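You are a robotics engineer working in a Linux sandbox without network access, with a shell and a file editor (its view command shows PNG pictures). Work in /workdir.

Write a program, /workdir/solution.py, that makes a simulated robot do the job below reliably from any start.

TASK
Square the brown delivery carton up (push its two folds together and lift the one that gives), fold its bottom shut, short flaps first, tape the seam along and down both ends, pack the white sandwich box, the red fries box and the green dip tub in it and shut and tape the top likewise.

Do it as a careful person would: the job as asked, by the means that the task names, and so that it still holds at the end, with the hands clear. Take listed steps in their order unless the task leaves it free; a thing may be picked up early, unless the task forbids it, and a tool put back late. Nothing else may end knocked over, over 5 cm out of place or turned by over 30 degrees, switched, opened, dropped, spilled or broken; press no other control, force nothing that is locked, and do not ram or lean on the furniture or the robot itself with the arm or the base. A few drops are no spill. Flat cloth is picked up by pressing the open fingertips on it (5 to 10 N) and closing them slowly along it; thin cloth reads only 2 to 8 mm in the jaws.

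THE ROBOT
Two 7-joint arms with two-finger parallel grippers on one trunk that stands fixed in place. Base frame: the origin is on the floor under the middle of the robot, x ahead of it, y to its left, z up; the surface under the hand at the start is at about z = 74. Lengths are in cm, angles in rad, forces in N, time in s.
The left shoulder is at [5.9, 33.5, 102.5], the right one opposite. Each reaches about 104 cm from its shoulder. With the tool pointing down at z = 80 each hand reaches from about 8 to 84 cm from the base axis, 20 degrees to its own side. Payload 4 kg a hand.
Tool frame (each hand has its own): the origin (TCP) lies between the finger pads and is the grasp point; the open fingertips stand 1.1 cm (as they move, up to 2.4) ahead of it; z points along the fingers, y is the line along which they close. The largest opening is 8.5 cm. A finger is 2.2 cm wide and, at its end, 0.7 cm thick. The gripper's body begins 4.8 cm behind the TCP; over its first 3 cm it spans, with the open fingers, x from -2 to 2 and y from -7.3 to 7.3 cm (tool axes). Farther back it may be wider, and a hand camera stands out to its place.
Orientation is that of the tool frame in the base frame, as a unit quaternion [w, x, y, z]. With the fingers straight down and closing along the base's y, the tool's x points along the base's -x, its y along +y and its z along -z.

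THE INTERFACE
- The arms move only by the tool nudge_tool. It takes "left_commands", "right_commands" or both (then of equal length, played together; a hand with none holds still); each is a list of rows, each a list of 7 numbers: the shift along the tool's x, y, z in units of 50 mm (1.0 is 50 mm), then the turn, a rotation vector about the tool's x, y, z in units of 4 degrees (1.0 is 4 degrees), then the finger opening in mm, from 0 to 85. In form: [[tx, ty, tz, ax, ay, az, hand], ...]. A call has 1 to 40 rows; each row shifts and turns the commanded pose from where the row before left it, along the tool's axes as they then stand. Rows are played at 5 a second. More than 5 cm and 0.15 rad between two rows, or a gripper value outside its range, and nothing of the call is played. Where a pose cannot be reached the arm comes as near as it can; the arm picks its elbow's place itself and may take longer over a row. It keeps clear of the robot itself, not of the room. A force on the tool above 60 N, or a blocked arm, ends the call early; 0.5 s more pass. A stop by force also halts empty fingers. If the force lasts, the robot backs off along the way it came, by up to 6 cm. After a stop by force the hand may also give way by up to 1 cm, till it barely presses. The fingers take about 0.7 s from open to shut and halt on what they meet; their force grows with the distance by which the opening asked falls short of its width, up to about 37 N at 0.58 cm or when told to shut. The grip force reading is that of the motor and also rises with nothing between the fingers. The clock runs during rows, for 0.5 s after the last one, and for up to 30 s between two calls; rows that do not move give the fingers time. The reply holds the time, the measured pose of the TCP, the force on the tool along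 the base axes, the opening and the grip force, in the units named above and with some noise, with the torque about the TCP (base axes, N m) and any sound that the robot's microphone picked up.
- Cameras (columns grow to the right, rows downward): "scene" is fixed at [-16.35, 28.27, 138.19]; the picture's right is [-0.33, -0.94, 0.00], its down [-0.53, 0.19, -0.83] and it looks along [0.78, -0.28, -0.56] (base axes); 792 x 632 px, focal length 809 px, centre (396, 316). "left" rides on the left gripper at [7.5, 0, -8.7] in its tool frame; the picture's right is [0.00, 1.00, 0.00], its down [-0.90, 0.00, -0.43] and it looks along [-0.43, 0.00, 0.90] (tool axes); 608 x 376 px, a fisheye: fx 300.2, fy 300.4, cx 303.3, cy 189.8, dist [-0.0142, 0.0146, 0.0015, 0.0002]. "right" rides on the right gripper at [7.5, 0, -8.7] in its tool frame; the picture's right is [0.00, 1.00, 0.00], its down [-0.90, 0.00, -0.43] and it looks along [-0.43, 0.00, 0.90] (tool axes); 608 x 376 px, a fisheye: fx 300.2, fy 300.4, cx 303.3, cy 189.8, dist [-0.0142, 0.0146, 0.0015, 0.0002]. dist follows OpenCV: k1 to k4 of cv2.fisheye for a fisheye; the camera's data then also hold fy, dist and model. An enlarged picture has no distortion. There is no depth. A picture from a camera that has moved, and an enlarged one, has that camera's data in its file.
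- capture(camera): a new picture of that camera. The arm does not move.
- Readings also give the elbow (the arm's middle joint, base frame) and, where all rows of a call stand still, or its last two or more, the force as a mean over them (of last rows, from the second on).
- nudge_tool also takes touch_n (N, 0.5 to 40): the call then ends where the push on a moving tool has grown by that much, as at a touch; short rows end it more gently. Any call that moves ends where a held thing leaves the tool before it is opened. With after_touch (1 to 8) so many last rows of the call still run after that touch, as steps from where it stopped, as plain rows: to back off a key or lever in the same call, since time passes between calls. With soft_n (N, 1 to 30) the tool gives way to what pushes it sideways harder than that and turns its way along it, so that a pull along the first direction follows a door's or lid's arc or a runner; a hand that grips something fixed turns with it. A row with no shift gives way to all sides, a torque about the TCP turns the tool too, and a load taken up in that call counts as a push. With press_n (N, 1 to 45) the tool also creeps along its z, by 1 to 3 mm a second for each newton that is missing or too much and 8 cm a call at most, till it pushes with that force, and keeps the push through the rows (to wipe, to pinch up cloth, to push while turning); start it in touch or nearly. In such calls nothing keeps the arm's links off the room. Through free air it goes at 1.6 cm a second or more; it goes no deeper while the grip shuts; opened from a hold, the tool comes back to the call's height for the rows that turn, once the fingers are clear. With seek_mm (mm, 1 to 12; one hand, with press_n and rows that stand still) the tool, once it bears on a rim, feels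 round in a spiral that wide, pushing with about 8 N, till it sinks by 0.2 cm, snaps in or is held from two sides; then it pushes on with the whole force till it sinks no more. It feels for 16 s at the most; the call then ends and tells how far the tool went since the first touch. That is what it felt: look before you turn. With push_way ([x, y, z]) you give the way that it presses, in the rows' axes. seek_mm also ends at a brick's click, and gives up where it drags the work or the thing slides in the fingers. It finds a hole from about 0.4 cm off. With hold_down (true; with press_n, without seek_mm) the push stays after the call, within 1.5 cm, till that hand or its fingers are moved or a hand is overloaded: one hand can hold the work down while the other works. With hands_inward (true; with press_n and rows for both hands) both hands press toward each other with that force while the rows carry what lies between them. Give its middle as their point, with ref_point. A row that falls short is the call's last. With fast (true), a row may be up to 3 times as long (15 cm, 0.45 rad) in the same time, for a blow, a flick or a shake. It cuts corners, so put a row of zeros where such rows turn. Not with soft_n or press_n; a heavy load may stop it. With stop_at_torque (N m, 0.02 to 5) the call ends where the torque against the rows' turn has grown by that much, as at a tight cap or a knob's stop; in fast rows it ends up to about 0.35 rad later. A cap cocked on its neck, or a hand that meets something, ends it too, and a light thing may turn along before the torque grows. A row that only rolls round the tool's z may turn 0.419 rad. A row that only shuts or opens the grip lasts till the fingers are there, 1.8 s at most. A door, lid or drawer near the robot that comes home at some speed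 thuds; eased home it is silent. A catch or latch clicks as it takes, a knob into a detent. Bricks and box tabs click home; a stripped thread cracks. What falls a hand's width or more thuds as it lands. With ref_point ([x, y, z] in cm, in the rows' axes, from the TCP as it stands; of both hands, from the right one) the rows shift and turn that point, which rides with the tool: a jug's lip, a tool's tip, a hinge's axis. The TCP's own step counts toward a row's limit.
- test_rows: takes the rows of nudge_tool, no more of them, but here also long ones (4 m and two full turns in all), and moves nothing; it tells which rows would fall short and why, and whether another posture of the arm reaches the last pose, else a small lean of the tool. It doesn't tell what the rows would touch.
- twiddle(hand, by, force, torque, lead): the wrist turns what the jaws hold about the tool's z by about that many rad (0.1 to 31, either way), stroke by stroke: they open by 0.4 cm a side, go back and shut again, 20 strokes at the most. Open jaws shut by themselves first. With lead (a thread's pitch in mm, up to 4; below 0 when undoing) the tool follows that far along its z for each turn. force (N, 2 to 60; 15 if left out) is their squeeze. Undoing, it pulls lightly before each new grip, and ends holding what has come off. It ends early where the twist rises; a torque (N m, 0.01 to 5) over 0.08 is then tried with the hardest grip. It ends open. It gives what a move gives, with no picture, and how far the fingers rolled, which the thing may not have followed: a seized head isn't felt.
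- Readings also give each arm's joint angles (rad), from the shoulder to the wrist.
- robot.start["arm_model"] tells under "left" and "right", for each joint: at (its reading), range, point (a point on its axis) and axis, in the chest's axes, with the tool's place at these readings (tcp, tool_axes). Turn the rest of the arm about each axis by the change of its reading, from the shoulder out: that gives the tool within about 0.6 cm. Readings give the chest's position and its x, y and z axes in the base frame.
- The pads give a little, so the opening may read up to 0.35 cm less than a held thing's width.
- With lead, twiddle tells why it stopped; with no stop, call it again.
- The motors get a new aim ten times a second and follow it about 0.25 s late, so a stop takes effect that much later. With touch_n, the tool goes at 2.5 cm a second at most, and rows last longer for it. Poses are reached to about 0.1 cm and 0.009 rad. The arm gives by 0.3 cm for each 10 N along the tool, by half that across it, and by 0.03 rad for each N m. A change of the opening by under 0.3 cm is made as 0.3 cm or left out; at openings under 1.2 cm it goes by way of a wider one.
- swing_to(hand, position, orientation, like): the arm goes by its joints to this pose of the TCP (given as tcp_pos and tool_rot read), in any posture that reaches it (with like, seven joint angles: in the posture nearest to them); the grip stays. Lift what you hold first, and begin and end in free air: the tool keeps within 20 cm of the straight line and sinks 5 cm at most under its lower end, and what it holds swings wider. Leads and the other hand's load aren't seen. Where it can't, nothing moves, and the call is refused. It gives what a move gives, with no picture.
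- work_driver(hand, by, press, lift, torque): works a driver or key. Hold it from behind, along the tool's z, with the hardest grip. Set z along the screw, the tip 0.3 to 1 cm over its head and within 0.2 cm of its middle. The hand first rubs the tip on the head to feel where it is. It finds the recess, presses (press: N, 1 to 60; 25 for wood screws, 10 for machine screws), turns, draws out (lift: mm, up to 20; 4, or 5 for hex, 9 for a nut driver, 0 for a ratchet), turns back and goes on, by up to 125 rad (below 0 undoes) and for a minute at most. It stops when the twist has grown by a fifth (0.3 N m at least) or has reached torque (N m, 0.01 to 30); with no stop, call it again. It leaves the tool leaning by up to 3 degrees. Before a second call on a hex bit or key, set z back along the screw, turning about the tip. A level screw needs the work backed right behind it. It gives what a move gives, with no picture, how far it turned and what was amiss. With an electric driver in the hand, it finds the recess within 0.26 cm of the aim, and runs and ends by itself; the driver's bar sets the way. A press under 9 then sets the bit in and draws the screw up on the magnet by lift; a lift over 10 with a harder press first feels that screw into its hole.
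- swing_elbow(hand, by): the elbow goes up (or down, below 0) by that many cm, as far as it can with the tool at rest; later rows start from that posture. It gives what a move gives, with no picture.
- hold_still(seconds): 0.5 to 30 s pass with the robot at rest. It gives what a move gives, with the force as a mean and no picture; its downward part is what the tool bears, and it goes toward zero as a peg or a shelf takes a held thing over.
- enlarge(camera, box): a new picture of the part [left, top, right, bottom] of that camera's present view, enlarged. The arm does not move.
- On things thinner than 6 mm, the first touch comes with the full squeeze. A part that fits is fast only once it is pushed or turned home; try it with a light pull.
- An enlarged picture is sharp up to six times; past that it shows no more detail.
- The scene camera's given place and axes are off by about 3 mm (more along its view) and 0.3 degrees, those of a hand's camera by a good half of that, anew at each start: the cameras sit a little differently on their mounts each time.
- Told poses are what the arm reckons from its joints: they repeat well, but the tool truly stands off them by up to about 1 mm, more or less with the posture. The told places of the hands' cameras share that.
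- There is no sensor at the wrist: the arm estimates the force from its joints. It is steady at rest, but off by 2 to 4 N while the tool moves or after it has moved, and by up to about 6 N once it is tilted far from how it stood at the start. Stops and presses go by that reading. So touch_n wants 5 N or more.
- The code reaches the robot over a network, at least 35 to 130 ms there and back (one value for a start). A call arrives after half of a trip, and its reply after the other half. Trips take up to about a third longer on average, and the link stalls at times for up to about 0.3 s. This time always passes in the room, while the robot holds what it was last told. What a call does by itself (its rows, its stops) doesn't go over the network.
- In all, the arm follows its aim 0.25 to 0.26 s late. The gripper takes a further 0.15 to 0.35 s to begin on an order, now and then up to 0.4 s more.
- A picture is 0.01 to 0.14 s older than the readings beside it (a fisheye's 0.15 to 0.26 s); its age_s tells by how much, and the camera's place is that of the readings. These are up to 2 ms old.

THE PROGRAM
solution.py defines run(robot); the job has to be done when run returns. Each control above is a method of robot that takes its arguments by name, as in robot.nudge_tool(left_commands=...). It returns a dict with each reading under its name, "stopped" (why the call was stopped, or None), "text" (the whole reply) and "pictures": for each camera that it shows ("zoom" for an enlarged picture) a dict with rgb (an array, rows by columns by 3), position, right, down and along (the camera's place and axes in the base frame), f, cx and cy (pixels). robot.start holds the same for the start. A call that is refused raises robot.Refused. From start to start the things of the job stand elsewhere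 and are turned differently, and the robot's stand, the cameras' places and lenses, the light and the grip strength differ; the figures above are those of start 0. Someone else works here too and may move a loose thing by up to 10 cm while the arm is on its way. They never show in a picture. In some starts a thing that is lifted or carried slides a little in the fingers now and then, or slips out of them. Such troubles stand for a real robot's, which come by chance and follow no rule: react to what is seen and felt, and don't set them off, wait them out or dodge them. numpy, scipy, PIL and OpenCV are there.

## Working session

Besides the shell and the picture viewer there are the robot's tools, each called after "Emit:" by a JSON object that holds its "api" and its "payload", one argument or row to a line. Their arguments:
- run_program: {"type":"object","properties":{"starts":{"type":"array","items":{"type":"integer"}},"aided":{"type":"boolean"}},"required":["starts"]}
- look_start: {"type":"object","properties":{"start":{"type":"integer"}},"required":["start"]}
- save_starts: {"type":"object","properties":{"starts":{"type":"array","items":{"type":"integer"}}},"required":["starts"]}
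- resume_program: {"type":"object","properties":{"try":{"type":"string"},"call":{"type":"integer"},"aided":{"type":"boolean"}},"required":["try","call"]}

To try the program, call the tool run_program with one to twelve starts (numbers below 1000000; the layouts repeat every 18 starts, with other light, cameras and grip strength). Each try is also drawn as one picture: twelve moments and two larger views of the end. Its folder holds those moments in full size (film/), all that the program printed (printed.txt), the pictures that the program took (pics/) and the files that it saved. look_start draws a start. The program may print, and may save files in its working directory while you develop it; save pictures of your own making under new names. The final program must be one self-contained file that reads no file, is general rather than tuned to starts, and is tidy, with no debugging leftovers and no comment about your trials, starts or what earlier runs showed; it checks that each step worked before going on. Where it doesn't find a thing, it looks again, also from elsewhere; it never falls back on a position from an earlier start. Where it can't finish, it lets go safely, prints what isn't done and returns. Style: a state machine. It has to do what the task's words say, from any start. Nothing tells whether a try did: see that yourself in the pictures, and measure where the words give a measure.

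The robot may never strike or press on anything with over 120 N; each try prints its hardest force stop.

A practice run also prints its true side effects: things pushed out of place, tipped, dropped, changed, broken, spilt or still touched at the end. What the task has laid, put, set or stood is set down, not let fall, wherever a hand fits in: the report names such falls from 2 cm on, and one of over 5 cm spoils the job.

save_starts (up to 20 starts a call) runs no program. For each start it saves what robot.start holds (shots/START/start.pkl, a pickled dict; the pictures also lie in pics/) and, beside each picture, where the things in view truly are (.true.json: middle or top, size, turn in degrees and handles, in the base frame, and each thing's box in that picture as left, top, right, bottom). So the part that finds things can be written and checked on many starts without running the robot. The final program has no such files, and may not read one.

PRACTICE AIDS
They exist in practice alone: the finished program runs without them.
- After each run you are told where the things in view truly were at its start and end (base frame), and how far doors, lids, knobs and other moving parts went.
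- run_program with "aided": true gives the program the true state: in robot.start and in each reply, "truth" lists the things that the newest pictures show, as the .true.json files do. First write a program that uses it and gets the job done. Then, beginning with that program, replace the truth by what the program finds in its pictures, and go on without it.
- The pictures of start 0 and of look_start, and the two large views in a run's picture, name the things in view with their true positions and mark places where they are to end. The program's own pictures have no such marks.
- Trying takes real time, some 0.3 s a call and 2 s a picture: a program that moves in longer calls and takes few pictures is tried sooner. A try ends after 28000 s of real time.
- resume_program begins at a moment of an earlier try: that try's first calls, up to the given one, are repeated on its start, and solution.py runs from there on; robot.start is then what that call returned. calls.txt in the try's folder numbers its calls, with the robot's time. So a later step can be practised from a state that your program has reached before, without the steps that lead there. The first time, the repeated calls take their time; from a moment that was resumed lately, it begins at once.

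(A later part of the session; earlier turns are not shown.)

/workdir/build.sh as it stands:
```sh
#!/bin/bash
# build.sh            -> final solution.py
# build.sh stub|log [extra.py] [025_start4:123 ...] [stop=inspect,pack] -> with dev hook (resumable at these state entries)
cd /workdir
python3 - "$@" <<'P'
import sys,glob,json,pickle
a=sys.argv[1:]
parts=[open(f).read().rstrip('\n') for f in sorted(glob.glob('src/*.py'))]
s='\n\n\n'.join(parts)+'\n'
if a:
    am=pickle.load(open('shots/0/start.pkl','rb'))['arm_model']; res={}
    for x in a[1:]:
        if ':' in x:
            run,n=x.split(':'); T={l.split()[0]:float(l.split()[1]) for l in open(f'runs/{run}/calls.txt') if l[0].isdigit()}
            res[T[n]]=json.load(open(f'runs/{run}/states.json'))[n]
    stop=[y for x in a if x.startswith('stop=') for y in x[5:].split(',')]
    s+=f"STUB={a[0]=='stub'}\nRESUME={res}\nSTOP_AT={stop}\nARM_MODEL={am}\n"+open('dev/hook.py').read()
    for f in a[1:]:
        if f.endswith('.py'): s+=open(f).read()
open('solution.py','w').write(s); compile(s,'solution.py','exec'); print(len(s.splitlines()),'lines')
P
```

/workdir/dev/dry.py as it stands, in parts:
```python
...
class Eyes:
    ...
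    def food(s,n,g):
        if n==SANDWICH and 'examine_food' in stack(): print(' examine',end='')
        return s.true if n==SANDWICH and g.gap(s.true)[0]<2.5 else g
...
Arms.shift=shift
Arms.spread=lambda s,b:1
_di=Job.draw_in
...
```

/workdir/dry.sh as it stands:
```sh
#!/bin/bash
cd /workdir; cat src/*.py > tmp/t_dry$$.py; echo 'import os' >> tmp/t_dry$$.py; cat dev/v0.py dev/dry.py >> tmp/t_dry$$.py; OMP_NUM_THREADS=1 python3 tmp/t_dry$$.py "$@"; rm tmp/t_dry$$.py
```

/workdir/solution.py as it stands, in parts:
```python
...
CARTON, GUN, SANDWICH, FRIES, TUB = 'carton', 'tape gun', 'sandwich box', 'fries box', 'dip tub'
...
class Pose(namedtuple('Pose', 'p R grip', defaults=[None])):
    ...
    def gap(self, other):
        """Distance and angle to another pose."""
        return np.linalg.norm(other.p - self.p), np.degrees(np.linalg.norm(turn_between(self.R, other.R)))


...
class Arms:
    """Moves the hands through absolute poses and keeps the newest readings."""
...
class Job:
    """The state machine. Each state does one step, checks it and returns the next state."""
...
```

View /workdir/tmp/m.png

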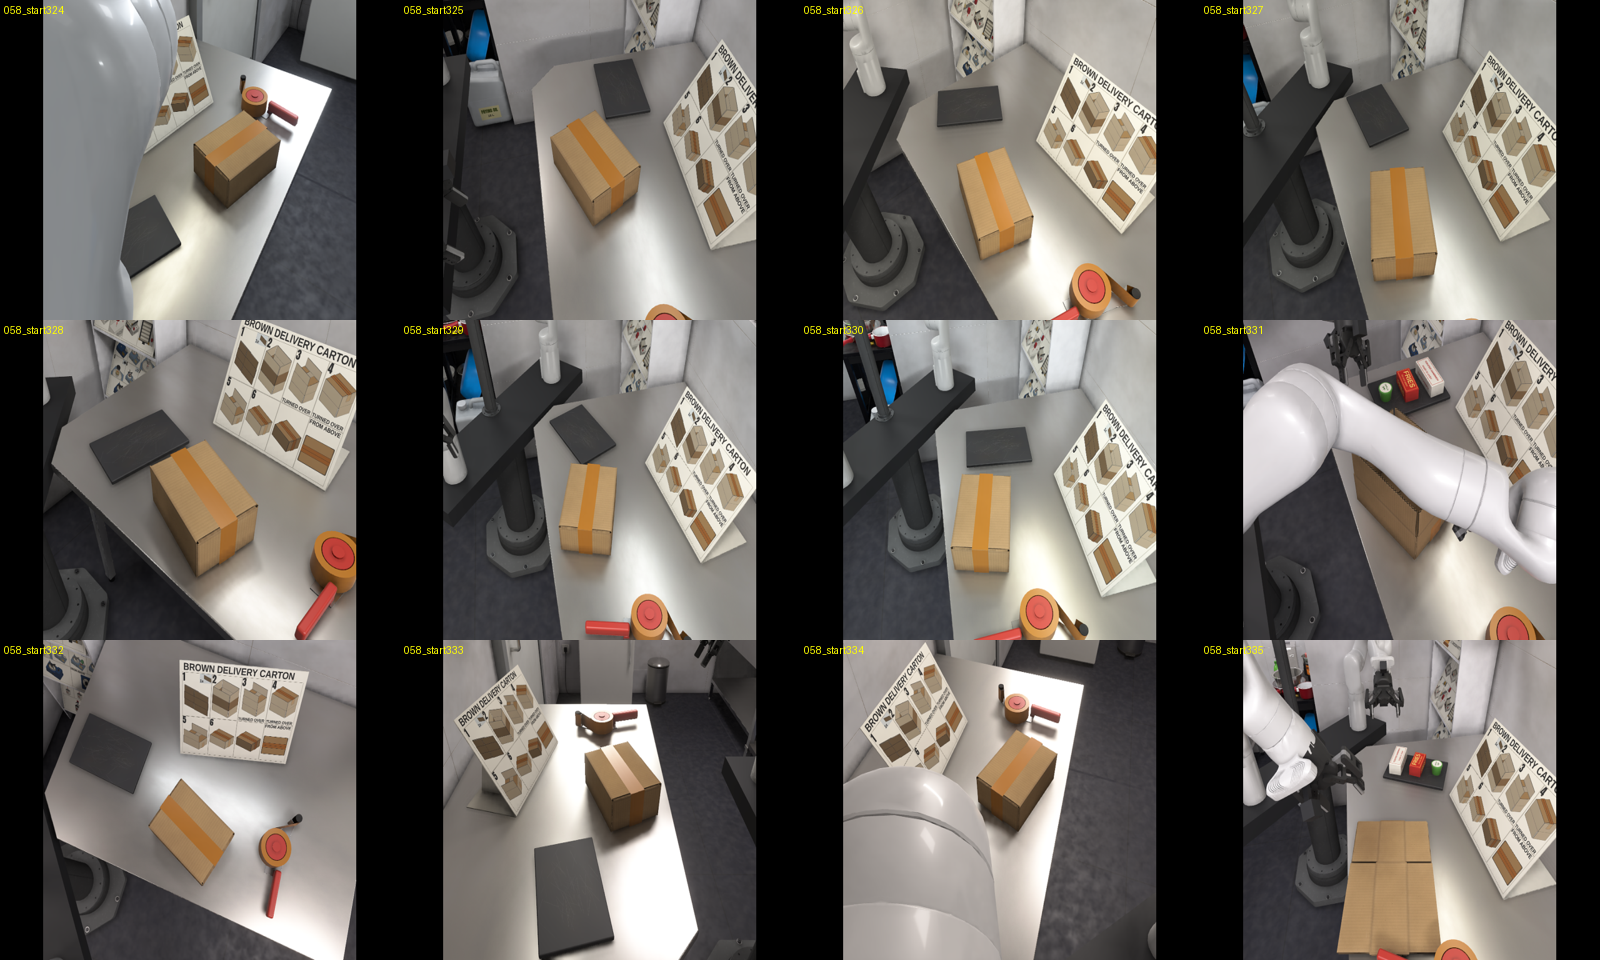

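```bash
cd /workdir && python3 - <<'EOF'
s=open('dev/dry.py').read()
s=s.replace("Arms.spread=lambda","""_grip=Job.grip
def grip(s,hand,name,food,packing=False):
    if os.environ.get('BLIND') and name==SANDWICH and 1<food[name].gap(s.eyes.true)[0]<2.5: return None
    return _grip(s,hand,name,food,packing)
Job.grip=grip
Arms.spread=lambda""",1)
open('dev/dry.py','w').write(s)
EOF
(BLIND=1 ERR=21 ./dry.sh 7 > tmp/d7.txt 2>&1 & ./dry.sh 3 6 > tmp/d11.txt 2>&1; wait); cat tmp/d7.txt tmp/d11.txt; ./build.sh; awk 'length>150' solution.py | head; python3 -m py_compile solution.py && wc -l solution.py; diff tmp/solution_058.py solution.py; cp solution.py tmp/solution_059.py; rm -rf tmp/src_059; cp -r src tmp/src_059
```

```text
== 7  up [38. -9. 12.] 2.8 examine up [36. -8. 12.] 1.7The carton is packed and taped.
  854s swings 49 176s cpu 21 square l strain 0.2; square l sing 0.1; watch<check_square l swingrisk 1.7; fetch_gun r strain 0.1; tape r sing 0.2; return_gun r lim 0.1; set_down<return_gun r strain 1.0; set_down<return_gun r risk 18.1; set_down<return_gun r lim 0.1; release<set_down r lim 0.1
== 3  shunt 3.5 draw 18.0 8 up [37.  6. 12.] 2.0 up [36. -0. 12.] 1.8The carton is packed and taped.
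  794s swings 41 141s cpu 19 make_room l CAB 2.0; fold_long l lim 0.1; set_down<return_gun r risk 18.1
== 6  draw 12.0 2 up [37.  4. 12.] 2.1 up [35.  4. 12.] 1.0The carton is packed and taped.
  797s swings 42 140s cpu 19 fold_long l lim 0.1; set_down<return_gun r risk 18.1
2131 lines
2131 solution.py
1276a1277,1285
> def shunt(flat, angle, food, gun):
>     """How far the flat has first to be slid to the right (or left), for the hands to fit in between it and the food or the gun."""
>     if crowded(flat, food):
>         return 3.5
>     hand, body = placed(hand_balls(0), flat @ at_folds(angle, *fold_posture(flat), 1.5)[1]), placed(thing_balls(GUN), gun)
>     gaps = np.linalg.norm(hand[:, None, :3] - body[:, :3], axis=2) - hand[:, 3:] - body[:, 3]
>     return -3.5 if gaps.min() < -0.5 and not crowded(flat.moved(-5 * flat.R[:, 0]), food) else 0
> 
> 
1435,1436c1444,1447
<         if state in (self.check_square, self.draw_in, self.turn) and self.shape.turns == LYING:
<             return self.square if state == self.check_square else self.check_square
---
>         if state in (self.make_room, self.check_square):
>             return self.square
>         if state in (self.draw_in, self.turn) and self.shape.turns == LYING:
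>             return self.check_square
1442c1453
<         if state in (self.pack, self.put_in, self.pass_on, self.slide_food):
---
>         if state in (self.pack, self.put_in, self.pass_on, self.examine_food, self.slide_food, self.make_way):
1588,1589c1599,1600
<         """Slide the flat to the right, for the left hand to fit in between it and the food."""
<         tip = at_fold(-1, -10, 2.5, 12)
---
>         """Slide the flat along its length, away from the food or from the tape gun."""
>         tip, shift = at_fold(-1, -10, 2.5, 12), shunt(self.box, self.shape.shear, self.food, self.gun)
1595c1606
<         self.arms.shift(step=0.5, left=3.5 * before.R[:, 0])
---
>         self.arms.shift(step=0.5, left=shift * before.R[:, 0])
1597c1608
<         if before.local(self.box.p)[0] < 1:
---
>         if np.sign(shift) * before.local(self.box.p)[0] < 1:
1606c1617
<         if crowded(self.box, self.food):
---
>         if shunt(self.box, start, self.food, self.gun):
1627a1639,1641
>         self.gun = self.eyes.gun(self.gun) or self.gun
>         if shunt(flat, start, self.food, self.gun):
>             return self.make_room
1970c1984
<         return self.pass_on if any(self.grip(hand, name, self.food) for hand in HANDS) else self.slide_food
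---
>         return self.pass_on if any(self.grip(hand, name, self.food) for hand in HANDS) else self.examine_food
2016a2031,2039
> 
>     def examine_food(self):
>         """Look from straight above at a piece of food that seems to offer no grip, and at those around it."""
>         name = next(iter(self.food))
>         hand = min(HANDS, key=lambda hand: np.linalg.norm(self.food[name].p - SHOULDER[hand]))
>         self.stand_by(hand)
>         self.arms.travel(**{hand: overlooking(hand, self.food[name].p - 8 * X)})
>         self.food = {other: self.eyes.food(other, guess) or guess for other, guess in self.food.items()}
>         return self.pack if any(self.grip(hand, name, self.food) for hand in HANDS) else self.slide_food
```

Emit:
{"api": "run_program", "payload": {
  "starts": [349,353,336,337,338,339,340,341,342,343,344,345]
}}

```text
start 349: the program ran to its end; ended at 993 s after 470 calls; force stops 0; side effects: none; picture: runs/059_start349/film.png
truly, at the start (base frame, cm): brown delivery carton middle [60.8, -15.5, 74.2], turned -100.0 degrees; white sandwich box middle [87.9, 13.3, 77.3], turned -89.0 degrees; brown delivery carton inside top [56.4, -14.8, 82.8], turned -100.0 degrees; red fries box middle [78.4, 13.5, 77.2], turned -94.0 degrees; green dip tub middle [69.4, 13.7, 77.1], turned -91.0 degrees; brown delivery carton back bottom flap middle [48.6, -30.6, 75.2], turned to 0.0 degrees (shut 90.0, open 0.0); brown delivery carton right bottom flap middle [48.4, -34.2, 74.5], turned to -0.0 degrees (shut 90.0, open 0.0); brown delivery carton back wall middle [57.8, -32.3, 75.2], turned to 178.0 degrees (shut 90.0, open 0.0); brown delivery carton right wall middle [57.2, -35.8, 74.5], turned to 2.0 degrees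 (shut 90.0, open 0.0); brown delivery carton front bottom flap middle [51.5, -13.9, 74.2], turned to 0.0 degrees (shut 90.0, open 0.0); brown delivery carton left bottom flap middle [52.5, -10.5, 74.9], turned to 0.0 degrees (shut 90.0, open 0.0); brown delivery carton back top flap middle [67.1, -33.9, 75.2], turned to 0.0 degrees (shut 90.0, open 0.0); brown delivery carton right top flap middle [66.1, -37.3, 74.5], turned to -0.0 degrees (shut 90.0, open 0.0); brown delivery carton left wall middle [61.4, -12.1, 74.9], turned to 2.0 degrees (shut 90.0, open 0.0); black order board middle [78.9, 13.5, 74.6], turned -91.0 degrees; brown delivery carton front top flap middle [70.0, -17.2, 74.2], turned to 0.0 degrees (shut 90.0, open 0.0)
truly, at the end (base frame, cm): brown delivery carton middle [69.5, -21.1, 79.2], turned -67.0 degrees; brown delivery carton back wall middle [53.5, -27.9, 79.2], turned to 90.1 degrees (shut 90.0, open 0.0); brown delivery carton back top flap middle [57.5, -26.2, 84.3], turned to 90.0 degrees (shut 90.0, open 0.0); brown delivery carton right top flap middle [64.6, -31.7, 83.9], turned to 90.0 degrees (shut 90.0, open 0.0)
truly, parts that move: brown delivery carton back bottom flap turns from 90 (shut) to 0 (open) degrees: 0 at the start, 0 to 90.3 on the way, 90 at the end; brown delivery carton right bottom flap turns from 90 (shut) to 0 (open) degrees: -0 at the start, -0 to 127.4 on the way, 89.7 at the end; brown delivery carton back wall turns from 90 (shut) to 0 (open) degrees: 178 at the start, 45 to 178 on the way, 90.1 at the end; brown delivery carton right wall turns from 90 (shut) to 0 (open) degrees: 2 at the start, 2 to 135 on the way, 89.9 at the end; brown delivery carton front bottom flap turns from 90 (shut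) to 0 (open) degrees: 0 at the start, 0 to 90.3 on the way, 90 at the end; brown delivery carton left bottom flap turns from 90 (shut) to 0 (open) degrees: 0 at the start, 0 to 128.7 on the way, 89.7 at the end; brown delivery carton back top flap turns from 90 (shut) to 0 (open) degrees: 0 at the start, -0.1 to 90.3 on the way, 90 at the end; brown delivery carton right top flap turns from 90 (shut) to 0 (open) degrees: -0 at the start, -0 to 117.5 on the way, 90 at the end
The carton is packed and taped.

start 353: the program ran to its end; ended at 173 s after 104 calls; force stops 0; side effects: none; picture: runs/059_start353/film.png
truly, at the start (base frame, cm): brown delivery carton middle [64.5, -12.7, 74.2], turned -57.0 degrees; white sandwich box middle [45.7, 17.7, 77.3], turned 111.0 degrees; brown delivery carton inside top [60.7, -15.2, 82.8], turned -57.0 degrees; red fries box middle [54.7, 20.8, 77.2], turned 106.0 degrees; green dip tub middle [63.2, 23.7, 77.1], turned 109.0 degrees; brown delivery carton left bottom flap middle [55.0, -14.7, 74.9], turned to 0.0 degrees (shut 90.0, open 0.0); brown delivery carton front bottom flap middle [56.6, -17.9, 74.2], turned to 0.0 degrees (shut 90.0, open 0.0); black order board middle [54.2, 20.6, 74.6], turned 109.0 degrees; brown delivery carton left wall middle [62.5, -9.8, 74.9], turned to 2.0 degrees (shut 90.0, open 0.0); brown delivery carton back bottom flap middle [66.0, -32.1, 75.2], turned to 0.0 degrees (shut 90.0, open 0.0); brown delivery carton right bottom flap middle [68.2, -34.8, 74.5], turned to -0.0 degrees (shut 90.0, open 0.0); brown delivery carton back wall middle [73.8, -26.9, 75.2], turned to 178.0 degrees (shut 90.0, open 0.0); brown delivery carton left top flap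 middle [70.0, -4.9, 74.9], turned to 0.0 degrees (shut 90.0, open 0.0); brown delivery carton front top flap middle [72.3, -7.6, 74.2], turned to 0.0 degrees (shut 90.0, open 0.0); brown delivery carton right wall middle [75.7, -29.9, 74.5], turned to 2.0 degrees (shut 90.0, open 0.0); brown delivery carton back top flap middle [81.6, -21.8, 75.2], turned to 0.0 degrees (shut 90.0, open 0.0)
truly, at the end (base frame, cm): white sandwich box middle [45.7, 17.7, 77.3], turned 111.0 degrees; brown delivery carton inside top [60.8, -15.2, 82.8], turned -57.0 degrees; red fries box middle [54.7, 20.8, 77.2], turned 106.0 degrees; green dip tub middle [63.2, 23.7, 77.1], turned 109.0 degrees; brown delivery carton left wall middle [62.6, -9.8, 74.9], turned to 2.0 degrees (shut 90.0, open 0.0); brown delivery carton left bottom flap middle [55.1, -14.8, 74.9], turned to 0.0 degrees (shut 90.0, open 0.0); brown delivery carton left top flap middle [70.1, -4.9, 74.9], turned to 0.0 degrees (shut 90.0, open 0.0); brown delivery carton back bottom flap middle [66.0, -32.1, 75.2], turned to 0.0 degrees (shut 90.0, open 0.0); brown delivery carton front bottom flap middle [56.7, -17.9, 74.2], turned to 0.0 degrees (shut 90.0, open 0.0); brown delivery carton right bottom flap middle [68.2, -34.8, 74.5], turned to -0.0 degrees (shut 90.0, open 0.0); brown delivery carton back wall middle [73.8, -27.0, 75.2], turned to 178.0 degrees (shut 90.0, open 0.0); brown delivery carton right wall middle [75.8, -29.9, 74.5], turned to 2.0 degrees (shut 90.0, open 0.0); brown delivery carton front top flap middle [72.3, -7.6, 74.2], turned to 0.0 degrees (shut 90.0, open 0.0); brown delivery carton back top flap middle [81.7, -21.8, 75.2], turned to 0.0 degrees (shut 90.0, open 0.0); brown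 delivery carton right top flap middle [83.3, -25.0, 74.5], turned to -0.0 degrees (shut 90.0, open 0.0); red tape gun middle [91.2, -36.5, 76.9], turned 22.0 degrees
truly, parts that move: brown delivery carton left bottom flap turns from 90 (shut) to 0 (open) degrees: 0 at the start, 0 to 0 on the way, 0 at the end; brown delivery carton front bottom flap turns from 90 (shut) to 0 (open) degrees: 0 at the start, 0 to 0 on the way, 0 at the end; brown delivery carton left wall turns from 90 (shut) to 0 (open) degrees: 2 at the start, 2 to 2 on the way, 2 at the end; brown delivery carton back bottom flap turns from 90 (shut) to 0 (open) degrees: 0 at the start, 0 to 0 on the way, 0 at the end; brown delivery carton right bottom flap turns from 90 (shut) to 0 (open) degrees: -0 at the start, -0 to -0 on the way, -0 at the end; brown delivery carton back wall turns from 90 (shut) to 0 (open) degrees: 178 at the start, 178 to 178 on the way, 178 at the end; brown delivery carton left top flap turns from 90 (shut) to 0 (open) degrees: 0 at the start, 0 to 0 on the way, 0 at the end; brown delivery carton front top flap turns from 90 (shut) to 0 (open) degrees: 0 at the start, 0 to 0 on the way, 0 at the end
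make_room: the flat does not slide
make_room: the flat does not slide
make_room: the flat does not slide
make_room: the flat does not slide
make_room: the flat does not slide
Not done: squaring the carton, taping its bottom, packing it, taping its top

start 336: the program ran to its end; ended at 956 s after 435 calls; force stops 0; side effects: none; picture: runs/059_start336/film.png
truly, at the start (base frame, cm): brown delivery carton middle [58.5, -17.5, 74.2], turned -90.0 degrees; white sandwich box middle [61.9, 16.9, 77.3], turned 70.0 degrees; brown delivery carton inside top [54.0, -17.5, 82.8], turned -90.0 degrees; red fries box middle [70.8, 13.4, 77.2], turned 65.0 degrees; green dip tub middle [79.1, 10.1, 77.1], turned 68.0 degrees; brown delivery carton back bottom flap middle [49.1, -34.5, 75.2], turned to 0.0 degrees (shut 90.0, open 0.0); brown delivery carton right bottom flap middle [49.5, -38.0, 74.5], turned to -0.0 degrees (shut 90.0, open 0.0); brown delivery carton back wall middle [58.5, -34.5, 75.2], turned to 178.0 degrees (shut 90.0, open 0.0); brown delivery carton front bottom flap middle [49.1, -17.5, 74.2], turned to 0.0 degrees (shut 90.0, open 0.0); brown delivery carton left bottom flap middle [49.5, -14.0, 74.9], turned to 0.0 degrees (shut 90.0, open 0.0); brown delivery carton right wall middle [58.5, -38.0, 74.5], turned to 2.0 degrees (shut 90.0, open 0.0); brown delivery carton left wall middle [58.5, -14.0, 74.9], turned to 2.0 degrees (shut 90.0, open 0.0); brown delivery carton back top flap middle [67.9, -34.5, 75.2], turned to 0.0 degrees (shut 90.0, open 0.0); brown delivery carton right top flap middle [67.5, -38.0, 74.5], turned to -0.0 degrees (shut 90.0, open 0.0); black order board middle [70.3, 13.6, 74.6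], turned 68.0 degrees; brown delivery carton front top flap middle [67.9, -17.5, 74.2], turned to 0.0 degrees (shut 90.0, open 0.0)
truly, at the end (base frame, cm): brown delivery carton middle [65.4, -21.8, 79.2], turned -65.0 degrees; brown delivery carton back top flap middle [53.5, -27.3, 84.3], turned to 90.0 degrees (shut 90.0, open 0.0); brown delivery carton back wall middle [49.6, -29.1, 79.2], turned to 90.2 degrees (shut 90.0, open 0.0); brown delivery carton right top flap middle [60.8, -32.6, 83.9], turned to 90.0 degrees (shut 90.0, open 0.0); brown delivery carton right wall middle [62.6, -36.5, 79.2], turned to 89.8 degrees (shut 90.0, open 0.0); brown delivery carton left top flap middle [54.2, -18.3, 83.9], turned to 90.0 degrees (shut 90.0, open 0.0); red tape gun middle [62.5, -59.2, 76.9], turned -2.0 degrees; brown delivery carton front top flap middle [61.5, -23.6, 84.3], turned to 90.3 degrees (shut 90.0, open 0.0)
truly, parts that move: brown delivery carton back bottom flap turns from 90 (shut) to 0 (open) degrees: 0 at the start, 0 to 90.3 on the way, 90 at the end; brown delivery carton right bottom flap turns from 90 (shut) to 0 (open) degrees: -0 at the start, -0 to 127.5 on the way, 89.7 at the end; brown delivery carton back wall turns from 90 (shut) to 0 (open) degrees: 178 at the start, 45 to 178 on the way, 90.2 at the end; brown delivery carton front bottom flap turns from 90 (shut) to 0 (open) degrees: 0 at the start, 0 to 90.3 on the way, 90 at the end; brown delivery carton left bottom flap turns from 90 (shut) to 0 (open) degrees: 0 at the start, 0 to 128 on the way, 89.7 at the end; brown delivery carton right wall turns from 90 (shut) to 0 (open) degrees: 2 at the start, 2 to 135 on the way, 89.8 at the end; brown delivery carton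 left wall turns from 90 (shut) to 0 (open) degrees: 2 at the start, 2 to 135 on the way, 89.8 at the end; brown delivery carton back top flap turns from 90 (shut) to 0 (open) degrees: 0 at the start, -0.2 to 90.3 on the way, 90 at the end
The carton is packed and taped.

start 337: the program ran to its end; ended at 910 s after 432 calls; force stops 0; side effects: none; picture: runs/059_start337/film.png
truly, at the start (base frame, cm): brown delivery carton middle [60.8, -13.4, 74.2], turned -45.0 degrees; white sandwich box middle [51.3, 15.2, 77.3], turned -43.0 degrees; brown delivery carton inside top [57.7, -16.6, 82.8], turned -45.0 degrees; red fries box middle [44.5, 8.5, 77.2], turned -48.0 degrees; green dip tub middle [38.2, 2.1, 77.1], turned -45.0 degrees; black order board middle [44.9, 8.8, 74.6], turned -45.0 degrees; brown delivery carton left bottom flap middle [52.0, -17.3, 74.9], turned to 0.0 degrees (shut 90.0, open 0.0); brown delivery carton front bottom flap middle [54.2, -20.1, 74.2], turned to 0.0 degrees (shut 90.0, open 0.0); brown delivery carton back bottom flap middle [66.2, -32.1, 75.2], turned to 0.0 degrees (shut 90.0, open 0.0); brown delivery carton left wall middle [58.3, -11.0, 74.9], turned to 2.0 degrees (shut 90.0, open 0.0); brown delivery carton right bottom flap middle [68.9, -34.3, 74.5], turned to -0.0 degrees (shut 90.0, open 0.0); brown delivery carton left top flap middle [64.7, -4.6, 74.9], turned to 0.0 degrees (shut 90.0, open 0.0); brown delivery carton back wall middle [72.8, -25.5, 75.2], turned to 178.0 degrees (shut 90.0, open 0.0); brown delivery carton right wall middle [75.3, -28.0, 74.5], turned to 2.0 degrees (shut 90.0, open 0.0); brown delivery carton front top flap middle [67.4, -6.8, 74.2], turned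 to 0.0 degrees (shut 90.0, open 0.0)
truly, at the end (base frame, cm): brown delivery carton middle [72.7, -16.3, 79.2], turned -64.0 degrees; roller grill leaflet middle [41.3, 78.0, 87.3], turned -45.0 degrees; brown delivery carton back wall middle [57.2, -24.0, 79.2], turned to 90.1 degrees (shut 90.0, open 0.0)
truly, parts that move: brown delivery carton left bottom flap turns from 90 (shut) to 0 (open) degrees: 0 at the start, 0 to 129.1 on the way, 89.7 at the end; brown delivery carton front bottom flap turns from 90 (shut) to 0 (open) degrees: 0 at the start, 0 to 90.3 on the way, 90 at the end; brown delivery carton back bottom flap turns from 90 (shut) to 0 (open) degrees: 0 at the start, -0.1 to 90.3 on the way, 90 at the end; brown delivery carton left wall turns from 90 (shut) to 0 (open) degrees: 2 at the start, 2 to 135 on the way, 89.9 at the end; brown delivery carton right bottom flap turns from 90 (shut) to 0 (open) degrees: -0 at the start, -0 to 127.9 on the way, 89.7 at the end; brown delivery carton left top flap turns from 90 (shut) to 0 (open) degrees: 0 at the start, 0 to 117.6 on the way, 90 at the end; brown delivery carton back wall turns from 90 (shut) to 0 (open) degrees: 178 at the start, 45 to 178 on the way, 90.1 at the end; brown delivery carton right wall turns from 90 (shut) to 0 (open) degrees: 2 at the start, 2 to 135 on the way, 89.9 at the end
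The carton is packed and taped.

start 338: the program ran to its end; ended at 1142 s after 512 calls; force stops 0; side effects: none; picture: runs/059_start338/film.png
truly, at the start (base frame, cm): brown delivery carton middle [63.5, -22.5, 74.2], turned -90.0 degrees; white sandwich box middle [79.0, 22.5, 77.3], turned 2.0 degrees; brown delivery carton inside top [59.0, -22.5, 82.8], turned -90.0 degrees; red fries box middle [79.0, 13.0, 77.2], turned -3.0 degrees; green dip tub middle [79.0, 4.0, 77.1], turned 0.0 degrees; brown delivery carton left bottom flap middle [54.5, -19.0, 74.9], turned to 0.0 degrees (shut 90.0, open 0.0); brown delivery carton front bottom flap middle [54.1, -22.5, 74.2], turned to 0.0 degrees (shut 90.0, open 0.0); brown delivery carton left wall middle [63.5, -19.0, 74.9], turned to 2.0 degrees (shut 90.0, open 0.0); brown delivery carton back bottom flap middle [54.1, -39.5, 75.2], turned to 0.0 degrees (shut 90.0, open 0.0); brown delivery carton right bottom flap middle [54.5, -43.0, 74.5], turned to -0.0 degrees (shut 90.0, open 0.0); brown delivery carton back wall middle [63.5, -39.5, 75.2], turned to 178.0 degrees (shut 90.0, open 0.0); brown delivery carton left top flap middle [72.5, -19.0, 74.9], turned to 0.0 degrees (shut 90.0, open 0.0); brown delivery carton front top flap middle [72.9, -22.5, 74.2], turned to 0.0 degrees (shut 90.0, open 0.0); brown delivery carton right wall middle [63.5, -43.0, 74.5], turned to 2.0 degrees (shut 90.0, open 0.0); brown delivery carton back top flap middle [72.9, -39.5, 75.2], turned to 0.0 degrees (shut 90.0, open 0.0); brown delivery carton right top flap middle [72.5, -43.0, 74.5], turned to -0.0 degrees (shut 90.0, open 0.0)
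truly, at the end (base frame, cm): brown delivery carton middle [70.3, -19.7, 79.2], turned -67.0 degrees; brown delivery carton back wall middle [54.3, -26.5, 79.2], turned to 90.2 degrees (shut 90.0, open 0.0); brown delivery carton back top flap middle [58.3, -24.8, 84.3], turned to 90.0 degrees (shut 90.0, open 0.0); brown delivery carton right top flap middle [65.3, -30.4, 83.9], turned to 90.0 degrees (shut 90.0, open 0.0)
truly, parts that move: brown delivery carton left bottom flap turns from 90 (shut) to 0 (open) degrees: 0 at the start, 0 to 127.8 on the way, 89.7 at the end; brown delivery carton front bottom flap turns from 90 (shut) to 0 (open) degrees: 0 at the start, -0.1 to 90.3 on the way, 90 at the end; brown delivery carton left wall turns from 90 (shut) to 0 (open) degrees: 2 at the start, 2 to 135 on the way, 89.8 at the end; brown delivery carton back bottom flap turns from 90 (shut) to 0 (open) degrees: 0 at the start, 0 to 90.3 on the way, 90 at the end; brown delivery carton right bottom flap turns from 90 (shut) to 0 (open) degrees: -0 at the start, -0 to 129.4 on the way, 89.7 at the end; brown delivery carton back wall turns from 90 (shut) to 0 (open) degrees: 178 at the start, 45 to 178 on the way, 90.2 at the end; brown delivery carton left top flap turns from 90 (shut) to 0 (open) degrees: 0 at the start, 0 to 117.2 on the way, 90 at the end; brown delivery carton front top flap turns from 90 (shut) to 0 (open) degrees: 0 at the start, -0.6 to 90.3 on the way, 90.3 at the end
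tape: the tape gun slipped out of the fingers
The carton is packed and taped.

start 339: the program ran to its end; ended at 1019 s after 484 calls; force stops 0; side effects: none; picture: runs/059_start339/film.png
truly, at the start (base frame, cm): white sandwich box middle [83.1, 7.1, 77.3], turned -122.0 degrees; brown delivery carton inside top [64.0, -17.5, 82.8], turned -90.0 degrees; red fries box middle [75.3, 12.5, 77.2], turned -127.0 degrees; green dip tub middle [67.9, 17.6, 77.1], turned -124.0 degrees; brown delivery carton front bottom flap middle [59.1, -17.5, 74.2], turned to 0.0 degrees (shut 90.0, open 0.0); brown delivery carton left bottom flap middle [59.5, -14.0, 74.9], turned to 0.0 degrees (shut 90.0, open 0.0); brown delivery carton back bottom flap middle [59.1, -34.5, 75.2], turned to 0.0 degrees (shut 90.0, open 0.0); brown delivery carton right bottom flap middle [59.5, -38.0, 74.5], turned to -0.0 degrees (shut 90.0, open 0.0); brown delivery carton left wall middle [68.5, -14.0, 74.9], turned to 2.0 degrees (shut 90.0, open 0.0); brown delivery carton back wall middle [68.5, -34.5, 75.2], turned to 178.0 degrees (shut 90.0, open 0.0); brown delivery carton right wall middle [68.5, -38.0, 74.5], turned to 2.0 degrees (shut 90.0, open 0.0); brown delivery carton left top flap middle [77.5, -14.0, 74.9], turned to 0.0 degrees (shut 90.0, open 0.0); brown delivery carton front top flap middle [77.9, -17.5, 74.2], turned to 0.0 degrees (shut 90.0, open 0.0); brown delivery carton back top flap middle [77.9, -34.5, 75.2], turned to 0.0 degrees (shut 90.0, open 0.0); brown delivery carton right top flap middle [77.5, -38.0, 74.5], turned to -0.0 degrees (shut 90.0, open 0.0)
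truly, at the end (base frame, cm): brown delivery carton middle [75.2, -13.1, 79.2], turned -64.0 degrees
truly, parts that move: brown delivery carton front bottom flap turns from 90 (shut) to 0 (open) degrees: 0 at the start, 0 to 90.3 on the way, 90 at the end; brown delivery carton left bottom flap turns from 90 (shut) to 0 (open) degrees: 0 at the start, 0 to 128.2 on the way, 89.7 at the end; brown delivery carton back bottom flap turns from 90 (shut) to 0 (open) degrees: 0 at the start, -0.1 to 90.3 on the way, 90 at the end; brown delivery carton right bottom flap turns from 90 (shut) to 0 (open) degrees: -0 at the start, -0 to 128.7 on the way, 89.7 at the end; brown delivery carton left wall turns from 90 (shut) to 0 (open) degrees: 2 at the start, 2 to 135 on the way, 89.9 at the end; brown delivery carton back wall turns from 90 (shut) to 0 (open) degrees: 178 at the start, 45 to 178 on the way, 90.1 at the end; brown delivery carton right wall turns from 90 (shut) to 0 (open) degrees: 2 at the start, 2 to 93.2 on the way, 89.9 at the end; brown delivery carton left top flap turns from 90 (shut) to 0 (open) degrees: 0 at the start, 0 to 118.1 on the way, 90 at the end
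tape: the tape gun slipped out of the fingers
The carton is packed and taped.

start 340: the program ran to its end; ended at 941 s after 443 calls; force stops 0; side effects: none; picture: runs/059_start340/film.png
truly, at the start (base frame, cm): brown delivery carton middle [60.8, -13.4, 74.2], turned -45.0 degrees; white sandwich box middle [44.3, 0.5, 77.3], turned -137.0 degrees; brown delivery carton inside top [57.7, -16.6, 82.8], turned -45.0 degrees; red fries box middle [38.1, 7.7, 77.2], turned -142.0 degrees; green dip tub middle [32.2, 14.4, 77.1], turned -139.0 degrees; black order board middle [38.4, 7.3, 74.6], turned -139.0 degrees; brown delivery carton left bottom flap middle [52.0, -17.3, 74.9], turned to 0.0 degrees (shut 90.0, open 0.0); brown delivery carton front bottom flap middle [54.2, -20.1, 74.2], turned to 0.0 degrees (shut 90.0, open 0.0); brown delivery carton left top flap middle [64.7, -4.6, 74.9], turned to 0.0 degrees (shut 90.0, open 0.0); brown delivery carton back bottom flap middle [66.2, -32.1, 75.2], turned to 0.0 degrees (shut 90.0, open 0.0); brown delivery carton left wall middle [58.3, -11.0, 74.9], turned to 2.0 degrees (shut 90.0, open 0.0); brown delivery carton front top flap middle [67.4, -6.8, 74.2], turned to 0.0 degrees (shut 90.0, open 0.0); brown delivery carton right bottom flap middle [68.9, -34.3, 74.5], turned to -0.0 degrees (shut 90.0, open 0.0); brown delivery carton back wall middle [72.8, -25.5, 75.2], turned to 178.0 degrees (shut 90.0, open 0.0); brown delivery carton right wall middle [75.3, -28.0, 74.5], turned to 2.0 degrees (shut 90.0, open 0.0)
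truly, at the end (base frame, cm): brown delivery carton middle [71.7, -16.3, 79.2], turned -64.0 degrees; roller grill leaflet middle [41.3, 78.0, 87.3], turned -45.0 degrees; brown delivery carton back wall middle [56.0, -23.8, 79.2], turned to 90.1 degrees (shut 90.0, open 0.0); brown delivery carton back top flap middle [59.9, -22.0, 84.3], turned to 90.0 degrees (shut 90.0, open 0.0)
truly, parts that move: brown delivery carton left bottom flap turns from 90 (shut) to 0 (open) degrees: 0 at the start, 0 to 129.7 on the way, 89.7 at the end; brown delivery carton front bottom flap turns from 90 (shut) to 0 (open) degrees: 0 at the start, 0 to 90.3 on the way, 90 at the end; brown delivery carton left top flap turns from 90 (shut) to 0 (open) degrees: 0 at the start, 0 to 119.2 on the way, 90 at the end; brown delivery carton back bottom flap turns from 90 (shut) to 0 (open) degrees: 0 at the start, 0 to 90.3 on the way, 90 at the end; brown delivery carton left wall turns from 90 (shut) to 0 (open) degrees: 2 at the start, 2 to 135 on the way, 89.9 at the end; brown delivery carton front top flap turns from 90 (shut) to 0 (open) degrees: 0 at the start, -0.7 to 90.3 on the way, 90.3 at the end; brown delivery carton right bottom flap turns from 90 (shut) to 0 (open) degrees: -0 at the start, -0 to 127.5 on the way, 89.7 at the end; brown delivery carton back wall turns from 90 (shut) to 0 (open) degrees: 178 at the start, 45 to 178 on the way, 90.1 at the end
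The carton is packed and taped.

start 341: the program ran to its end; ended at 882 s after 417 calls; force stops 0; side effects: none; picture: runs/059_start341/film.png
truly, at the start (base frame, cm): brown delivery carton middle [61.0, -14.7, 74.2], turned -46.0 degrees; white sandwich box middle [38.7, 21.7, 77.3], turned 42.0 degrees; brown delivery carton inside top [57.8, -17.7, 82.8], turned -46.0 degrees; red fries box middle [44.8, 14.4, 77.2], turned 37.0 degrees; green dip tub middle [50.5, 7.5, 77.1], turned 40.0 degrees; brown delivery carton left bottom flap middle [52.1, -18.3, 74.9], turned to 0.0 degrees (shut 90.0, open 0.0); brown delivery carton front bottom flap middle [54.2, -21.1, 74.2], turned to 0.0 degrees (shut 90.0, open 0.0); brown delivery carton left wall middle [58.6, -12.1, 74.9], turned to 2.0 degrees (shut 90.0, open 0.0); black order board middle [44.4, 14.8, 74.6], turned 40.0 degrees; brown delivery carton back bottom flap middle [65.9, -33.4, 75.2], turned to 0.0 degrees (shut 90.0, open 0.0); brown delivery carton right bottom flap middle [68.6, -35.7, 74.5], turned to -0.0 degrees (shut 90.0, open 0.0); brown delivery carton back wall middle [72.7, -27.0, 75.2], turned to 178.0 degrees (shut 90.0, open 0.0); brown delivery carton left top flap middle [65.1, -5.9, 74.9], turned to 0.0 degrees (shut 90.0, open 0.0); brown delivery carton right wall middle [75.2, -29.5, 74.5], turned to 2.0 degrees (shut 90.0, open 0.0); brown delivery carton front top flap middle [67.8, -8.2, 74.2], turned to 0.0 degrees (shut 90.0, open 0.0); brown delivery carton back top flap middle [79.5, -20.5, 75.2], turned to 0.0 degrees (shut 90.0, open 0.0)
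truly, at the end (base frame, cm): brown delivery carton middle [73.6, -12.8, 79.2], turned -66.0 degrees; roller grill leaflet middle [44.8, 81.6, 87.3], turned -45.0 degrees
truly, parts that move: brown delivery carton left bottom flap turns from 90 (shut) to 0 (open) degrees: 0 at the start, 0 to 128.5 on the way, 89.7 at the end; brown delivery carton front bottom flap turns from 90 (shut) to 0 (open) degrees: 0 at the start, 0 to 90.3 on the way, 90 at the end; brown delivery carton left wall turns from 90 (shut) to 0 (open) degrees: 2 at the start, 2 to 135 on the way, 89.9 at the end; brown delivery carton back bottom flap turns from 90 (shut) to 0 (open) degrees: 0 at the start, 0 to 90.3 on the way, 90 at the end; brown delivery carton right bottom flap turns from 90 (shut) to 0 (open) degrees: -0 at the start, -0 to 129.2 on the way, 89.7 at the end; brown delivery carton back wall turns from 90 (shut) to 0 (open) degrees: 178 at the start, 45 to 178 on the way, 90.1 at the end; brown delivery carton left top flap turns from 90 (shut) to 0 (open) degrees: 0 at the start, 0 to 116.8 on the way, 90 at the end; brown delivery carton right wall turns from 90 (shut) to 0 (open) degrees: 2 at the start, 2 to 135 on the way, 89.9 at the end
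The carton is packed and taped.

start 342: the program ran to its end; ended at 916 s after 421 calls; force stops 0; side effects: none; picture: runs/059_start342/film.png
truly, at the start (base frame, cm): brown delivery carton middle [59.9, -4.4, 74.2], turned -61.0 degrees; white sandwich box middle [51.8, 20.3, 77.3], turned -159.0 degrees; brown delivery carton inside top [56.0, -6.5, 82.8], turned -61.0 degrees; red fries box middle [48.7, 29.2, 77.2], turned -164.0 degrees; green dip tub middle [45.8, 37.7, 77.1], turned -161.0 degrees; brown delivery carton front bottom flap middle [51.7, -8.9, 74.2], turned to 0.0 degrees (shut 90.0, open 0.0); brown delivery carton left bottom flap middle [50.3, -5.7, 74.9], turned to 0.0 degrees (shut 90.0, open 0.0); black order board middle [48.9, 28.8, 74.6], turned -161.0 degrees; brown delivery carton back bottom flap middle [60.0, -23.8, 75.2], turned to 0.0 degrees (shut 90.0, open 0.0); brown delivery carton left wall middle [58.2, -1.3, 74.9], turned to 2.0 degrees (shut 90.0, open 0.0); brown delivery carton back wall middle [68.2, -19.2, 75.2], turned to 178.0 degrees (shut 90.0, open 0.0); brown delivery carton left top flap middle [66.0, 3.1, 74.9], turned to 0.0 degrees (shut 90.0, open 0.0); brown delivery carton front top flap middle [68.1, 0.2, 74.2], turned to 0.0 degrees (shut 90.0, open 0.0); brown delivery carton back top flap middle [76.4, -14.6, 75.2], turned to 0.0 degrees (shut 90.0, open 0.0)
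truly, at the end (base frame, cm): brown delivery carton middle [73.4, -6.9, 79.2], turned -63.0 degrees; black order board middle [48.9, 28.8, 74.6], turned -161.0 degrees
truly, parts that move: brown delivery carton front bottom flap turns from 90 (shut) to 0 (open) degrees: 0 at the start, 0 to 90.3 on the way, 90 at the end; brown delivery carton left bottom flap turns from 90 (shut) to 0 (open) degrees: 0 at the start, 0 to 129.1 on the way, 89.7 at the end; brown delivery carton back bottom flap turns from 90 (shut) to 0 (open) degrees: 0 at the start, 0 to 90.3 on the way, 90 at the end; brown delivery carton left wall turns from 90 (shut) to 0 (open) degrees: 2 at the start, 2 to 135 on the way, 89.9 at the end; brown delivery carton back wall turns from 90 (shut) to 0 (open) degrees: 178 at the start, 45 to 178 on the way, 90.1 at the end; brown delivery carton left top flap turns from 90 (shut) to 0 (open) degrees: 0 at the start, 0 to 117 on the way, 90 at the end; brown delivery carton front top flap turns from 90 (shut) to 0 (open) degrees: 0 at the start, -0.3 to 90.3 on the way, 90.3 at the end; brown delivery carton back top flap turns from 90 (shut) to 0 (open) degrees: 0 at the start, -0.7 to 90.3 on the way, 90 at the end
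The carton is packed and taped.

start 343: the program ran to its end; ended at 1002 s after 463 calls; force stops 0; side effects: none; picture: runs/059_start343/film.png
truly, at the start (base frame, cm): brown delivery carton middle [62.9, -20.1, 74.2], turned -99.0 degrees; white sandwich box middle [80.8, 1.9, 77.3], turned 180.0 degrees; brown delivery carton inside top [58.5, -19.4, 82.8], turned -99.0 degrees; red fries box middle [81.2, 11.3, 77.2], turned 175.0 degrees; green dip tub middle [81.6, 20.3, 77.1], turned 178.0 degrees; brown delivery carton front bottom flap middle [53.6, -18.6, 74.2], turned to 0.0 degrees (shut 90.0, open 0.0); brown delivery carton left bottom flap middle [54.6, -15.2, 74.9], turned to 0.0 degrees (shut 90.0, open 0.0); brown delivery carton back bottom flap middle [50.9, -35.4, 75.2], turned to 0.0 degrees (shut 90.0, open 0.0); brown delivery carton left wall middle [63.4, -16.6, 74.9], turned to 2.0 degrees (shut 90.0, open 0.0); brown delivery carton right bottom flap middle [50.8, -38.9, 74.5], turned to -0.0 degrees (shut 90.0, open 0.0); brown delivery carton back wall middle [60.2, -36.9, 75.2], turned to 178.0 degrees (shut 90.0, open 0.0); brown delivery carton left top flap middle [72.3, -18.1, 74.9], turned to 0.0 degrees (shut 90.0, open 0.0); brown delivery carton front top flap middle [72.2, -21.6, 74.2], turned to 0.0 degrees (shut 90.0, open 0.0); brown delivery carton back top flap middle [69.5, -38.4, 75.2], turned to 0.0 degrees (shut 90.0, open 0.0)
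truly, at the end (base frame, cm): brown delivery carton middle [70.7, -19.7, 79.2], turned -68.0 degrees; brown delivery carton back wall middle [54.6, -26.3, 79.2], turned to 90.3 degrees (shut 90.0, open 0.0); brown delivery carton back top flap middle [58.6, -24.7, 84.3], turned to 90.0 degrees (shut 90.0, open 0.0); brown delivery carton right top flap middle [65.6, -30.3, 83.9], turned to 90.0 degrees (shut 90.0, open 0.0)
truly, parts that move: brown delivery carton front bottom flap turns from 90 (shut) to 0 (open) degrees: 0 at the start, 0 to 90.3 on the way, 90 at the end; brown delivery carton left bottom flap turns from 90 (shut) to 0 (open) degrees: 0 at the start, 0 to 128.8 on the way, 89.7 at the end; brown delivery carton back bottom flap turns from 90 (shut) to 0 (open) degrees: 0 at the start, 0 to 90.3 on the way, 90 at the end; brown delivery carton left wall turns from 90 (shut) to 0 (open) degrees: 2 at the start, 2 to 135 on the way, 89.7 at the end; brown delivery carton right bottom flap turns from 90 (shut) to 0 (open) degrees: -0 at the start, -0 to 128 on the way, 89.7 at the end; brown delivery carton back wall turns from 90 (shut) to 0 (open) degrees: 178 at the start, 45 to 178 on the way, 90.3 at the end; brown delivery carton left top flap turns from 90 (shut) to 0 (open) degrees: 0 at the start, 0 to 118 on the way, 90 at the end; brown delivery carton front top flap turns from 90 (shut) to 0 (open) degrees: 0 at the start, -0.9 to 90.3 on the way, 90.3 at the end
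The carton is packed and taped.

start 344: the program ran to its end; ended at 915 s after 432 calls; force stops 0; side effects: none; picture: runs/059_start344/film.png
truly, at the start (base frame, cm): brown delivery carton middle [62.6, -1.9, 74.2], turned -48.0 degrees; white sandwich box middle [60.5, 31.4, 77.3], turned -74.0 degrees; brown delivery carton inside top [59.3, -4.9, 82.8], turned -48.0 degrees; red fries box middle [51.3, 29.0, 77.2], turned -79.0 degrees; green dip tub middle [42.6, 26.7, 77.1], turned -76.0 degrees; brown delivery carton front bottom flap middle [55.6, -8.1, 74.2], turned to 0.0 degrees (shut 90.0, open 0.0); black order board middle [51.8, 29.1, 74.6], turned -76.0 degrees; brown delivery carton left bottom flap middle [53.5, -5.2, 74.9], turned to 0.0 degrees (shut 90.0, open 0.0); brown delivery carton back bottom flap middle [66.8, -20.8, 75.2], turned to 0.0 degrees (shut 90.0, open 0.0); brown delivery carton left wall middle [60.3, 0.7, 74.9], turned to 2.0 degrees (shut 90.0, open 0.0); brown delivery carton right bottom flap middle [69.5, -23.2, 74.5], turned to -0.0 degrees (shut 90.0, open 0.0); brown delivery carton back wall middle [73.9, -14.6, 75.2], turned to 178.0 degrees (shut 90.0, open 0.0); brown delivery carton right wall middle [76.2, -17.3, 74.5], turned to 2.0 degrees (shut 90.0, open 0.0); brown delivery carton left top flap middle [67.0, 6.7, 74.9], turned to 0.0 degrees (shut 90.0, open 0.0); brown delivery carton front top flap middle [69.6, 4.3, 74.2], turned to 0.0 degrees (shut 90.0, open 0.0); brown delivery carton back top flap middle [80.9, -8.4, 75.2], turned to 0.0 degrees (shut 90.0, open 0.0)
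truly, at the end (base frame, cm): brown delivery carton middle [76.5, -7.9, 79.2], turned -62.0 degrees; black order board middle [51.8, 29.1, 74.6], turned -76.0 degrees; roller grill leaflet middle [48.4, 85.1, 87.3], turned -45.0 degrees
truly, parts that move: brown delivery carton front bottom flap turns from 90 (shut) to 0 (open) degrees: 0 at the start, 0 to 90.3 on the way, 90 at the end; brown delivery carton left bottom flap turns from 90 (shut) to 0 (open) degrees: 0 at the start, 0 to 129.1 on the way, 89.7 at the end; brown delivery carton back bottom flap turns from 90 (shut) to 0 (open) degrees: 0 at the start, -0.2 to 90.3 on the way, 90 at the end; brown delivery carton left wall turns from 90 (shut) to 0 (open) degrees: 2 at the start, 2 to 135 on the way, 89.8 at the end; brown delivery carton right bottom flap turns from 90 (shut) to 0 (open) degrees: -0 at the start, -0 to 128 on the way, 89.7 at the end; brown delivery carton back wall turns from 90 (shut) to 0 (open) degrees: 178 at the start, 45 to 178 on the way, 90.2 at the end; brown delivery carton right wall turns from 90 (shut) to 0 (open) degrees: 2 at the start, 2 to 93.1 on the way, 89.8 at the end; brown delivery carton left top flap turns from 90 (shut) to 0 (open) degrees: 0 at the start, 0 to 116.9 on the way, 90 at the end
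The carton is packed and taped.

start 345: the program ran to its end; ended at 963 s after 465 calls; force stops 0; side effects: none; picture: runs/059_start345/film.png
truly, at the start (base frame, cm): brown delivery carton middle [60.7, 1.3, 74.2], turned -44.0 degrees; white sandwich box middle [46.4, 18.7, 77.3], turned -130.0 degrees; brown delivery carton inside top [57.6, -1.9, 82.8], turned -44.0 degrees; red fries box middle [39.4, 25.1, 77.2], turned -135.0 degrees; green dip tub middle [32.7, 31.1, 77.1], turned -132.0 degrees; black order board middle [39.7, 24.7, 74.6], turned -132.0 degrees; brown delivery carton left bottom flap middle [51.9, -2.7, 74.9], turned to 0.0 degrees (shut 90.0, open 0.0); brown delivery carton front bottom flap middle [54.2, -5.4, 74.2], turned to 0.0 degrees (shut 90.0, open 0.0); brown delivery carton left top flap middle [64.5, 10.2, 74.9], turned to 0.0 degrees (shut 90.0, open 0.0); brown delivery carton left wall middle [58.2, 3.8, 74.9], turned to 2.0 degrees (shut 90.0, open 0.0); brown delivery carton front top flap middle [67.3, 8.0, 74.2], turned to 0.0 degrees (shut 90.0, open 0.0); brown delivery carton back bottom flap middle [66.3, -17.3, 75.2], turned to 0.0 degrees (shut 90.0, open 0.0); brown delivery carton back wall middle [72.9, -10.6, 75.2], turned to 178.0 degrees (shut 90.0, open 0.0)
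truly, at the end (base frame, cm): brown delivery carton middle [74.4, -12.4, 79.2], turned -68.0 degrees; black order board middle [39.7, 24.7, 74.6], turned -132.0 degrees
truly, parts that move: brown delivery carton left bottom flap turns from 90 (shut) to 0 (open) degrees: 0 at the start, 0 to 131.6 on the way, 89.7 at the end; brown delivery carton front bottom flap turns from 90 (shut) to 0 (open) degrees: 0 at the start, 0 to 90.3 on the way, 90 at the end; brown delivery carton left top flap turns from 90 (shut) to 0 (open) degrees: 0 at the start, 0 to 118 on the way, 90 at the end; brown delivery carton left wall turns from 90 (shut) to 0 (open) degrees: 2 at the start, 2 to 135 on the way, 89.9 at the end; brown delivery carton front top flap turns from 90 (shut) to 0 (open) degrees: 0 at the start, -0.4 to 90.3 on the way, 90.3 at the end; brown delivery carton back bottom flap turns from 90 (shut) to 0 (open) degrees: 0 at the start, -0.1 to 90.3 on the way, 90 at the end; brown delivery carton back wall turns from 90 (shut) to 0 (open) degrees: 178 at the start, 45 to 178 on the way, 90.1 at the end; brown delivery carton back top flap turns from 90 (shut) to 0 (open) degrees: 0 at the start, -0.1 to 90.3 on the way, 90 at the end
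put_in: the fingers do not get down beside the fries box
The carton is packed and taped.
```

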